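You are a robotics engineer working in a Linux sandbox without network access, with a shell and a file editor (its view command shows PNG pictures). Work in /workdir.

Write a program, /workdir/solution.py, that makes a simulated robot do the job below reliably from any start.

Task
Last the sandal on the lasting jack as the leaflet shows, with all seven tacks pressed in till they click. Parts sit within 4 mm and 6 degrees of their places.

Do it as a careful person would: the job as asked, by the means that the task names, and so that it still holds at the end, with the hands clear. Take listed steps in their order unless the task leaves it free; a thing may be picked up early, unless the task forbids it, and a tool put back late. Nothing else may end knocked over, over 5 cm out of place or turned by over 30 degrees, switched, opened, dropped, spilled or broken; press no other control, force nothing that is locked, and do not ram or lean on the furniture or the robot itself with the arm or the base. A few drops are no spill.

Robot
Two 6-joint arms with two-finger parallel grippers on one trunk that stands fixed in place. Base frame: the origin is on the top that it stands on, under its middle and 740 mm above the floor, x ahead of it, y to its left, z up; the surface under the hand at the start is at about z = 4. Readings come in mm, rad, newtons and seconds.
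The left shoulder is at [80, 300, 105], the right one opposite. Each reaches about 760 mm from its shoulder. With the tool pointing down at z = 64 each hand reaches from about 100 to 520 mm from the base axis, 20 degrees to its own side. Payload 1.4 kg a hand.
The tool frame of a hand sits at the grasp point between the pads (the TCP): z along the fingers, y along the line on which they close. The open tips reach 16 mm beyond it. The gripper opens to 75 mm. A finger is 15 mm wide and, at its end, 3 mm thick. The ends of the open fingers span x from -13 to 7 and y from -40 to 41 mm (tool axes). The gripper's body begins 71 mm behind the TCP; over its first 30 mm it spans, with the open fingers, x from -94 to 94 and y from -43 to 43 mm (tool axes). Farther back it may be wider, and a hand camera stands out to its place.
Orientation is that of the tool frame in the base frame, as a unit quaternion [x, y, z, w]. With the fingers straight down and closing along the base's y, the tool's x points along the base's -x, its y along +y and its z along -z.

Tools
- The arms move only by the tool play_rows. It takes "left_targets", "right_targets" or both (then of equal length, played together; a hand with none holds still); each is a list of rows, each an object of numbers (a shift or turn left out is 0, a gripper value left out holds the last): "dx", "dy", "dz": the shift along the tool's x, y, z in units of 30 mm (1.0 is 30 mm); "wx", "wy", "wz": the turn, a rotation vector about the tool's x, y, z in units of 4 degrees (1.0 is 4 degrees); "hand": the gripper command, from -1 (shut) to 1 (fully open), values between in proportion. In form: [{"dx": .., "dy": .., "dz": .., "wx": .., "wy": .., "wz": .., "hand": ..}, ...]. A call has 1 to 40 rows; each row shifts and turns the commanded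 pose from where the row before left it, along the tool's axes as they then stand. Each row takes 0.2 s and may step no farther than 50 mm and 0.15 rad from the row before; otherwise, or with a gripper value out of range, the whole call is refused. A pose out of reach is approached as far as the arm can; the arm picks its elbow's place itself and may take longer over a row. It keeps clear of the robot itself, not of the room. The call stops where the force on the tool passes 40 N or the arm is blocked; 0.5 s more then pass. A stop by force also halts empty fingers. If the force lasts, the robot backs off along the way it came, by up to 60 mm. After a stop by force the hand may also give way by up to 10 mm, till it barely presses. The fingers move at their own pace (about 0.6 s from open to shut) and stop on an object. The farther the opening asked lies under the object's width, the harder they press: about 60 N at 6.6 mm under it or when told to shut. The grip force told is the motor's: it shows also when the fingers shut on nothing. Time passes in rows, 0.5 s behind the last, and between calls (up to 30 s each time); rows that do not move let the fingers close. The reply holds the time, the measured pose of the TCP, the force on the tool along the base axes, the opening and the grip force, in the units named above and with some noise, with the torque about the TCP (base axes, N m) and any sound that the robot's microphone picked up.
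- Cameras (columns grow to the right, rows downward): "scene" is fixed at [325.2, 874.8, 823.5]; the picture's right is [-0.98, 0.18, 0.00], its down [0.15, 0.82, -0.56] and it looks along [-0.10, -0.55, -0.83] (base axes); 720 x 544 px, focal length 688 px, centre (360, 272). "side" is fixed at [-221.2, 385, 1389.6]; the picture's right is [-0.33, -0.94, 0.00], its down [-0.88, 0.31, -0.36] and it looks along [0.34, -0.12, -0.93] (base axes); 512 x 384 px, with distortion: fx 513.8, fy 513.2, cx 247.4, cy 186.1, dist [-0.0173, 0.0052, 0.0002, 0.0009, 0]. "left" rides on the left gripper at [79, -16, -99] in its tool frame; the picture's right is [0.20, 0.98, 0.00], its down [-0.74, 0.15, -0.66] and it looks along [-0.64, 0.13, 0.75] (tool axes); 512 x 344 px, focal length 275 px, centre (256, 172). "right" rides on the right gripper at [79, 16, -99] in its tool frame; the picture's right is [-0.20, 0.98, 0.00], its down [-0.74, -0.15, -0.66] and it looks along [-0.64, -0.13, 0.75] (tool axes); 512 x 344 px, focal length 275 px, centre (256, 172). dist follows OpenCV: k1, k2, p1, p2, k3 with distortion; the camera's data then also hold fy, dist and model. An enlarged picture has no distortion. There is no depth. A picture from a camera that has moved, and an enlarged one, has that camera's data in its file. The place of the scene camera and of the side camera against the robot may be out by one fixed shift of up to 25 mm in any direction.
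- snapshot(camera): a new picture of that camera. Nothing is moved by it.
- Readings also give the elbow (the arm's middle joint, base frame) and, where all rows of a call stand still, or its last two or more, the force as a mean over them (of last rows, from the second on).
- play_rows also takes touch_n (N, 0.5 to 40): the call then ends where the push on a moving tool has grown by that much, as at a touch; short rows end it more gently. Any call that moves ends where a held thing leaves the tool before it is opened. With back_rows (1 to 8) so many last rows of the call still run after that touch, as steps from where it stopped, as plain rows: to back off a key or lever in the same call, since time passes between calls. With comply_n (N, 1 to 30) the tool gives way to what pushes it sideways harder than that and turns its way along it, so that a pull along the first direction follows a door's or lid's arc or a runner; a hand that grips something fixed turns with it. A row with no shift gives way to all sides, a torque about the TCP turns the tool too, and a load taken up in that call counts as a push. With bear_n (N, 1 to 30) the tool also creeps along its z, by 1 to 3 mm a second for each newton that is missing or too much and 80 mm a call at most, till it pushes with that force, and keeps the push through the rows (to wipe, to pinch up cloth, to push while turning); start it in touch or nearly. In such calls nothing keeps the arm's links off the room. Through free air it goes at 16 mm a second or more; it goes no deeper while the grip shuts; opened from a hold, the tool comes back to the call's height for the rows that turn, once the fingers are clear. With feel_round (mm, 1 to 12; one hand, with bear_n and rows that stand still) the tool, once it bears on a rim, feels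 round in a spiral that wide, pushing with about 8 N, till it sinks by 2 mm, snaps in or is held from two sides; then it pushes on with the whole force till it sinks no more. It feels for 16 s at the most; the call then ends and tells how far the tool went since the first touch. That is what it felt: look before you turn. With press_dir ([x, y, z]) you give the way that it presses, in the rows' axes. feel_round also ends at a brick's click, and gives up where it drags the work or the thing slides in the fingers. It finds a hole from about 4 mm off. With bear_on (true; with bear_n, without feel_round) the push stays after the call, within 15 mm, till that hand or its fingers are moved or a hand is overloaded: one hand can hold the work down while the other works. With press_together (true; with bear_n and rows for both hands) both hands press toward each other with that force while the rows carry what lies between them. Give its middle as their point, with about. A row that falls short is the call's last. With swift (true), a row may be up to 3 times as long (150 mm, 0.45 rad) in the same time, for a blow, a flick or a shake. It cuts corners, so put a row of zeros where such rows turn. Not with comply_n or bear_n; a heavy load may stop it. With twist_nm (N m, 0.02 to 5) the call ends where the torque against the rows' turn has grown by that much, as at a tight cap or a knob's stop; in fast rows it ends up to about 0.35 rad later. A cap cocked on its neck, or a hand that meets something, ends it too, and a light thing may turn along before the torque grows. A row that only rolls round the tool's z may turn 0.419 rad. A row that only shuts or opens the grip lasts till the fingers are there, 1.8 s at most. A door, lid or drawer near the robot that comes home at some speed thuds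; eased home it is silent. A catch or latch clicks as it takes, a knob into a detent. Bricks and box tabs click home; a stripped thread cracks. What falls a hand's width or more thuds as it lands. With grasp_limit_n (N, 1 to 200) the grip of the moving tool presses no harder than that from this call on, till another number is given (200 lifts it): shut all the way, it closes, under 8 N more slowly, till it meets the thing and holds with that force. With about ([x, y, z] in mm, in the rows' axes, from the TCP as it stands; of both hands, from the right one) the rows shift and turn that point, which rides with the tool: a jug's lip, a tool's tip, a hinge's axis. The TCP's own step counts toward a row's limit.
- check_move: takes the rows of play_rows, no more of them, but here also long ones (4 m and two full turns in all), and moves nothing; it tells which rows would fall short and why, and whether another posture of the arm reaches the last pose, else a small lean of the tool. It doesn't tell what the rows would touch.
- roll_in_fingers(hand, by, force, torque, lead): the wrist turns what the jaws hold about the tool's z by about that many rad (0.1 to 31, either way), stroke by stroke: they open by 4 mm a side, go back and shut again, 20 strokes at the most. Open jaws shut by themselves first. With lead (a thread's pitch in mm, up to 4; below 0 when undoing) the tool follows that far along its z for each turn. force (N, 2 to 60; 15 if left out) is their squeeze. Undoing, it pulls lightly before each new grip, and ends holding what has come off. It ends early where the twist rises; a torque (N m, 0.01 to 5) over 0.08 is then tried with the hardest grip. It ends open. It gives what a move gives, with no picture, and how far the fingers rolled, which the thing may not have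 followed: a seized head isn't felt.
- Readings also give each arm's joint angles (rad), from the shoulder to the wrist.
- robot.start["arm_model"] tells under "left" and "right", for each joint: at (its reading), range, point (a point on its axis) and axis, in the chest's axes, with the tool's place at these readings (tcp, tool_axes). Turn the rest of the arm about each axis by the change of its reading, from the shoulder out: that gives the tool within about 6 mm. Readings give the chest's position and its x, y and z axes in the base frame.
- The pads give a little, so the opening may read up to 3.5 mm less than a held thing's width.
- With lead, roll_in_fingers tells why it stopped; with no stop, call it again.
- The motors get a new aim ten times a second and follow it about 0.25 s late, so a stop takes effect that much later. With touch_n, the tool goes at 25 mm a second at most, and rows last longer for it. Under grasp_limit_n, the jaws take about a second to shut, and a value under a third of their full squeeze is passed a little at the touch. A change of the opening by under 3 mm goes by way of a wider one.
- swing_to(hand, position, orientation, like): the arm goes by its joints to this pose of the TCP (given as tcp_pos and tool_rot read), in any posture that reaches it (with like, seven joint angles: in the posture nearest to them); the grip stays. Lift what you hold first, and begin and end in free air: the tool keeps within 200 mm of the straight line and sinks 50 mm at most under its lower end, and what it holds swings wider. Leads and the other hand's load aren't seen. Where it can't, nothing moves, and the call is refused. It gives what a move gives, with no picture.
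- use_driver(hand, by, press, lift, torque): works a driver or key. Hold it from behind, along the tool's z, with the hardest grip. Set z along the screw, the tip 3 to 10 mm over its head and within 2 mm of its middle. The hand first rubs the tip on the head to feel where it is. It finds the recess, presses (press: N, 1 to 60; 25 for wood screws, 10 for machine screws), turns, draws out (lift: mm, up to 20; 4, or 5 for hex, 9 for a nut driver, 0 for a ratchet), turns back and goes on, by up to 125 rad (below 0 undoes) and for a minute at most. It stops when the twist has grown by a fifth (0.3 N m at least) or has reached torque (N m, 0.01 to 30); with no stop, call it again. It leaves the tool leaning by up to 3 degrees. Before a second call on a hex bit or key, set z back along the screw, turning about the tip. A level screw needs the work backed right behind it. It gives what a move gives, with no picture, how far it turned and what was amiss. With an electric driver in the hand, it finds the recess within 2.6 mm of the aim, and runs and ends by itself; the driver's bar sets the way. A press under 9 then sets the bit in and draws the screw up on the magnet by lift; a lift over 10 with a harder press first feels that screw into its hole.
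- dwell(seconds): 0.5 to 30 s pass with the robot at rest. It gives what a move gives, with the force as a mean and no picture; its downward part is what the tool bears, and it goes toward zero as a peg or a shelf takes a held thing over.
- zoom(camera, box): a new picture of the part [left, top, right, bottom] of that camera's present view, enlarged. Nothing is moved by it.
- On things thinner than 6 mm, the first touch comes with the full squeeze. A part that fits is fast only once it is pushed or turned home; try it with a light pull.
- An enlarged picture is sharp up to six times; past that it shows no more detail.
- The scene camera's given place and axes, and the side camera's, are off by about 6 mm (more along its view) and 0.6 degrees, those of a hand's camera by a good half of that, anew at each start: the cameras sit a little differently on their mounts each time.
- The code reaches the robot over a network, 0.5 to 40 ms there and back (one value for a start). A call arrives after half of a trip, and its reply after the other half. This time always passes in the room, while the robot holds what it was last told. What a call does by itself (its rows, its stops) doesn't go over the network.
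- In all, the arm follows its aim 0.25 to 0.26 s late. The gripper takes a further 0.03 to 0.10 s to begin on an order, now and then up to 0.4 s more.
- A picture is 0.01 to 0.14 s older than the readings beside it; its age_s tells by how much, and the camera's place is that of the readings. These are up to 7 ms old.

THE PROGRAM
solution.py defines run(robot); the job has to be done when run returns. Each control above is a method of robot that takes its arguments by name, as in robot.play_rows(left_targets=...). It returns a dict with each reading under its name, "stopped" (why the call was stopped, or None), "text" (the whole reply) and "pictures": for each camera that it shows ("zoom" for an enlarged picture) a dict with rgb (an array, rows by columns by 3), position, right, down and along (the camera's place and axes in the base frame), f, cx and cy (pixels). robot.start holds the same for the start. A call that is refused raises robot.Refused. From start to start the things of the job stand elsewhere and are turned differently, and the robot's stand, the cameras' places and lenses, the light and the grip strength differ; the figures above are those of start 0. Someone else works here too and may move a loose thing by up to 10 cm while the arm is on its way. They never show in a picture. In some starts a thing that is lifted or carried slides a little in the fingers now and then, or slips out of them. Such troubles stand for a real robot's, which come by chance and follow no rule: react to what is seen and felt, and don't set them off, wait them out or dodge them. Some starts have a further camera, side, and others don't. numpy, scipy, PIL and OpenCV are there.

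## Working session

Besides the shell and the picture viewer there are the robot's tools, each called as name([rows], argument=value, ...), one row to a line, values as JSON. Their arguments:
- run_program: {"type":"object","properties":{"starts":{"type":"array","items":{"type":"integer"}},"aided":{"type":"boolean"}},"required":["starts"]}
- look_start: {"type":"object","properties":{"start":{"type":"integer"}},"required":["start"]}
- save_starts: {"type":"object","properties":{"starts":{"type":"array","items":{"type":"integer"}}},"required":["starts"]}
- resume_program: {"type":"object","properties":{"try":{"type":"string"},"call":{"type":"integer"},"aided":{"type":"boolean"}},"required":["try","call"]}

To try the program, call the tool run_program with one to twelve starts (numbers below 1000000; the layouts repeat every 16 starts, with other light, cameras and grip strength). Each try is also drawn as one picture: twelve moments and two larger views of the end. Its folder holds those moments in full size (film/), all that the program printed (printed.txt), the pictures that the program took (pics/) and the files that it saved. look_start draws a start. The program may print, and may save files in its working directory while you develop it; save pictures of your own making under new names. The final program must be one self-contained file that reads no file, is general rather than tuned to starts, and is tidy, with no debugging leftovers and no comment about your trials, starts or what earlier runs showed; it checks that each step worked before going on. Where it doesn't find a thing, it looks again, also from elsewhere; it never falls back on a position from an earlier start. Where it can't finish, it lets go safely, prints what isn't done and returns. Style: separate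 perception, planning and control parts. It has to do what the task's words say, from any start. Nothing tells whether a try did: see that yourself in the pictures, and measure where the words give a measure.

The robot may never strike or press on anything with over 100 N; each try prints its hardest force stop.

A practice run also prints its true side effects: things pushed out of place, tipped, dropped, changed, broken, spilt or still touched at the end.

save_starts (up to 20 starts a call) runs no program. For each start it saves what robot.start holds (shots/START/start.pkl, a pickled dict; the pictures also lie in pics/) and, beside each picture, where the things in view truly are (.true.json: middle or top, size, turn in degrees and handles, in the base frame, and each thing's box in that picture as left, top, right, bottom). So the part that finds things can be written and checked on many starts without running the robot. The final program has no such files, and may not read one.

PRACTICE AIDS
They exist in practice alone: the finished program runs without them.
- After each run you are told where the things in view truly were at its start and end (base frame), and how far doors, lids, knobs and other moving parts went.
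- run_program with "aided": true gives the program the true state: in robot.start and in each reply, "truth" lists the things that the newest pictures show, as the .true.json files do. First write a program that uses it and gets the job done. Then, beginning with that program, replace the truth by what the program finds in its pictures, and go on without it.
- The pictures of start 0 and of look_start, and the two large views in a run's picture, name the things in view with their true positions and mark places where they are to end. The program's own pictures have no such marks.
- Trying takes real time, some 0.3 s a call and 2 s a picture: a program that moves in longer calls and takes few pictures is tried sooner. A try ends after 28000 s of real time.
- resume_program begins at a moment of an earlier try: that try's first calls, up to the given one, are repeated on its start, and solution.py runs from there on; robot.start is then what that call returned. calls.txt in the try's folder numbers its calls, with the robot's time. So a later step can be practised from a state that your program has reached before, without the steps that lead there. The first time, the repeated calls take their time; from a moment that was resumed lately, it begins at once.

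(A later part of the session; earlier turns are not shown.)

View /tmp/e.png

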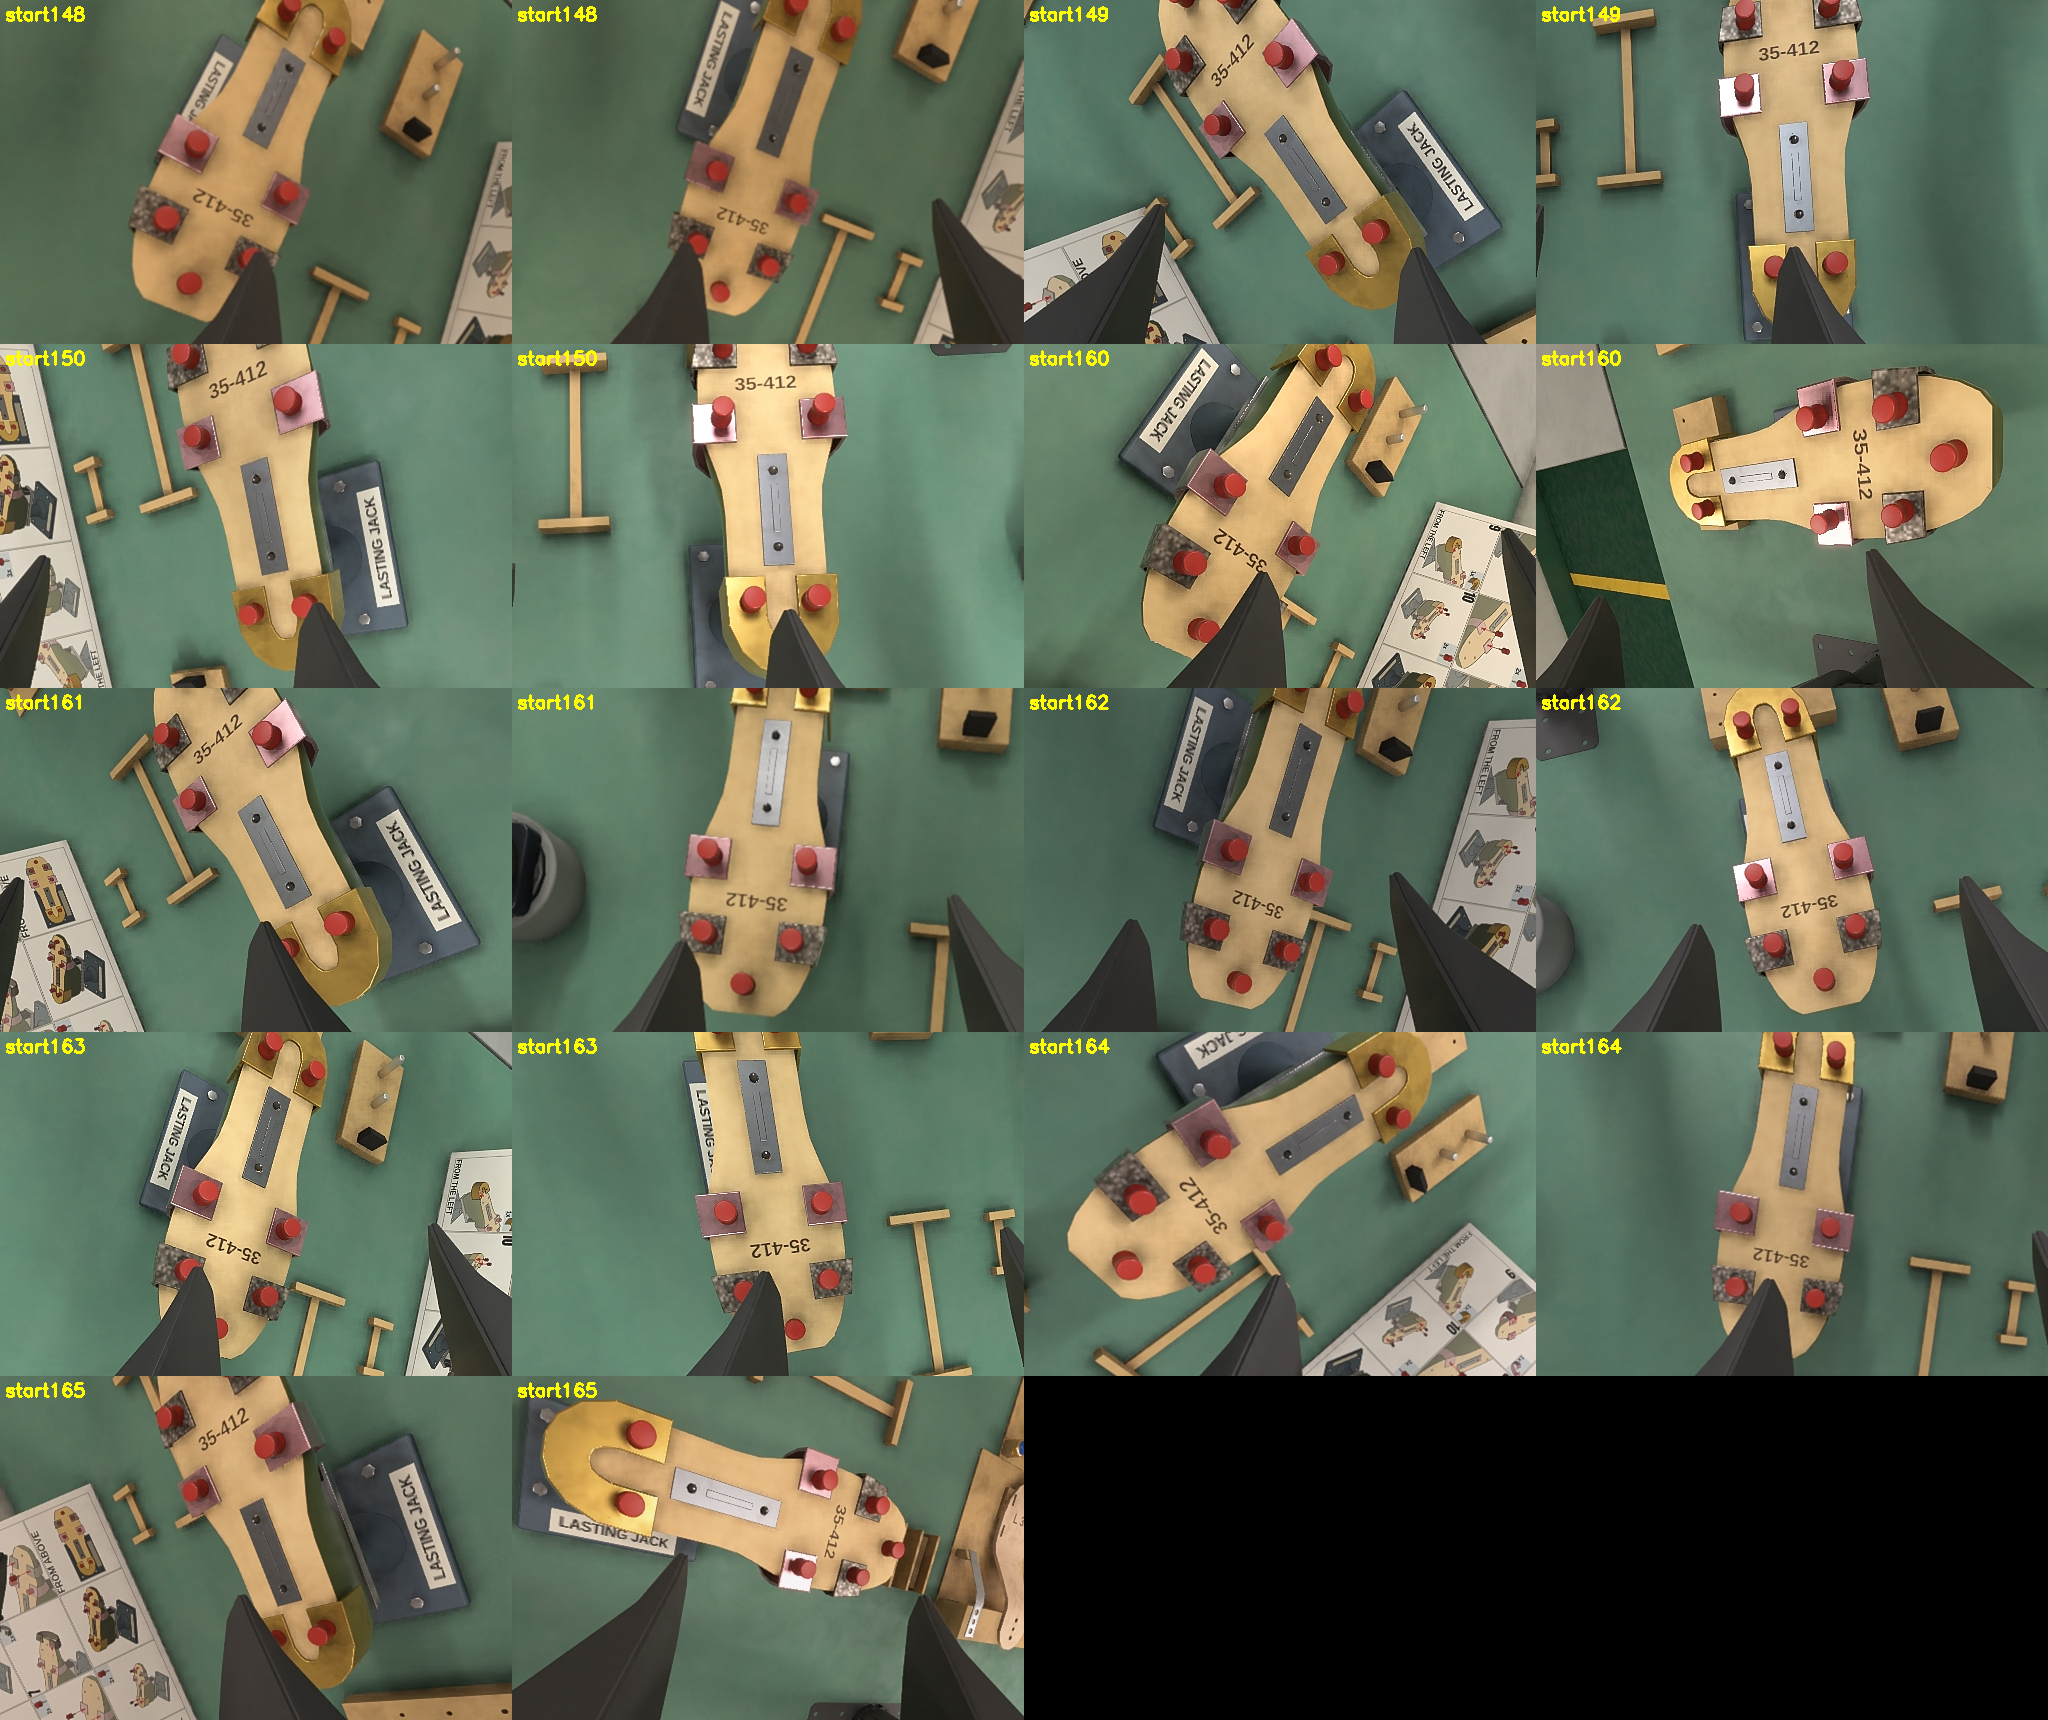

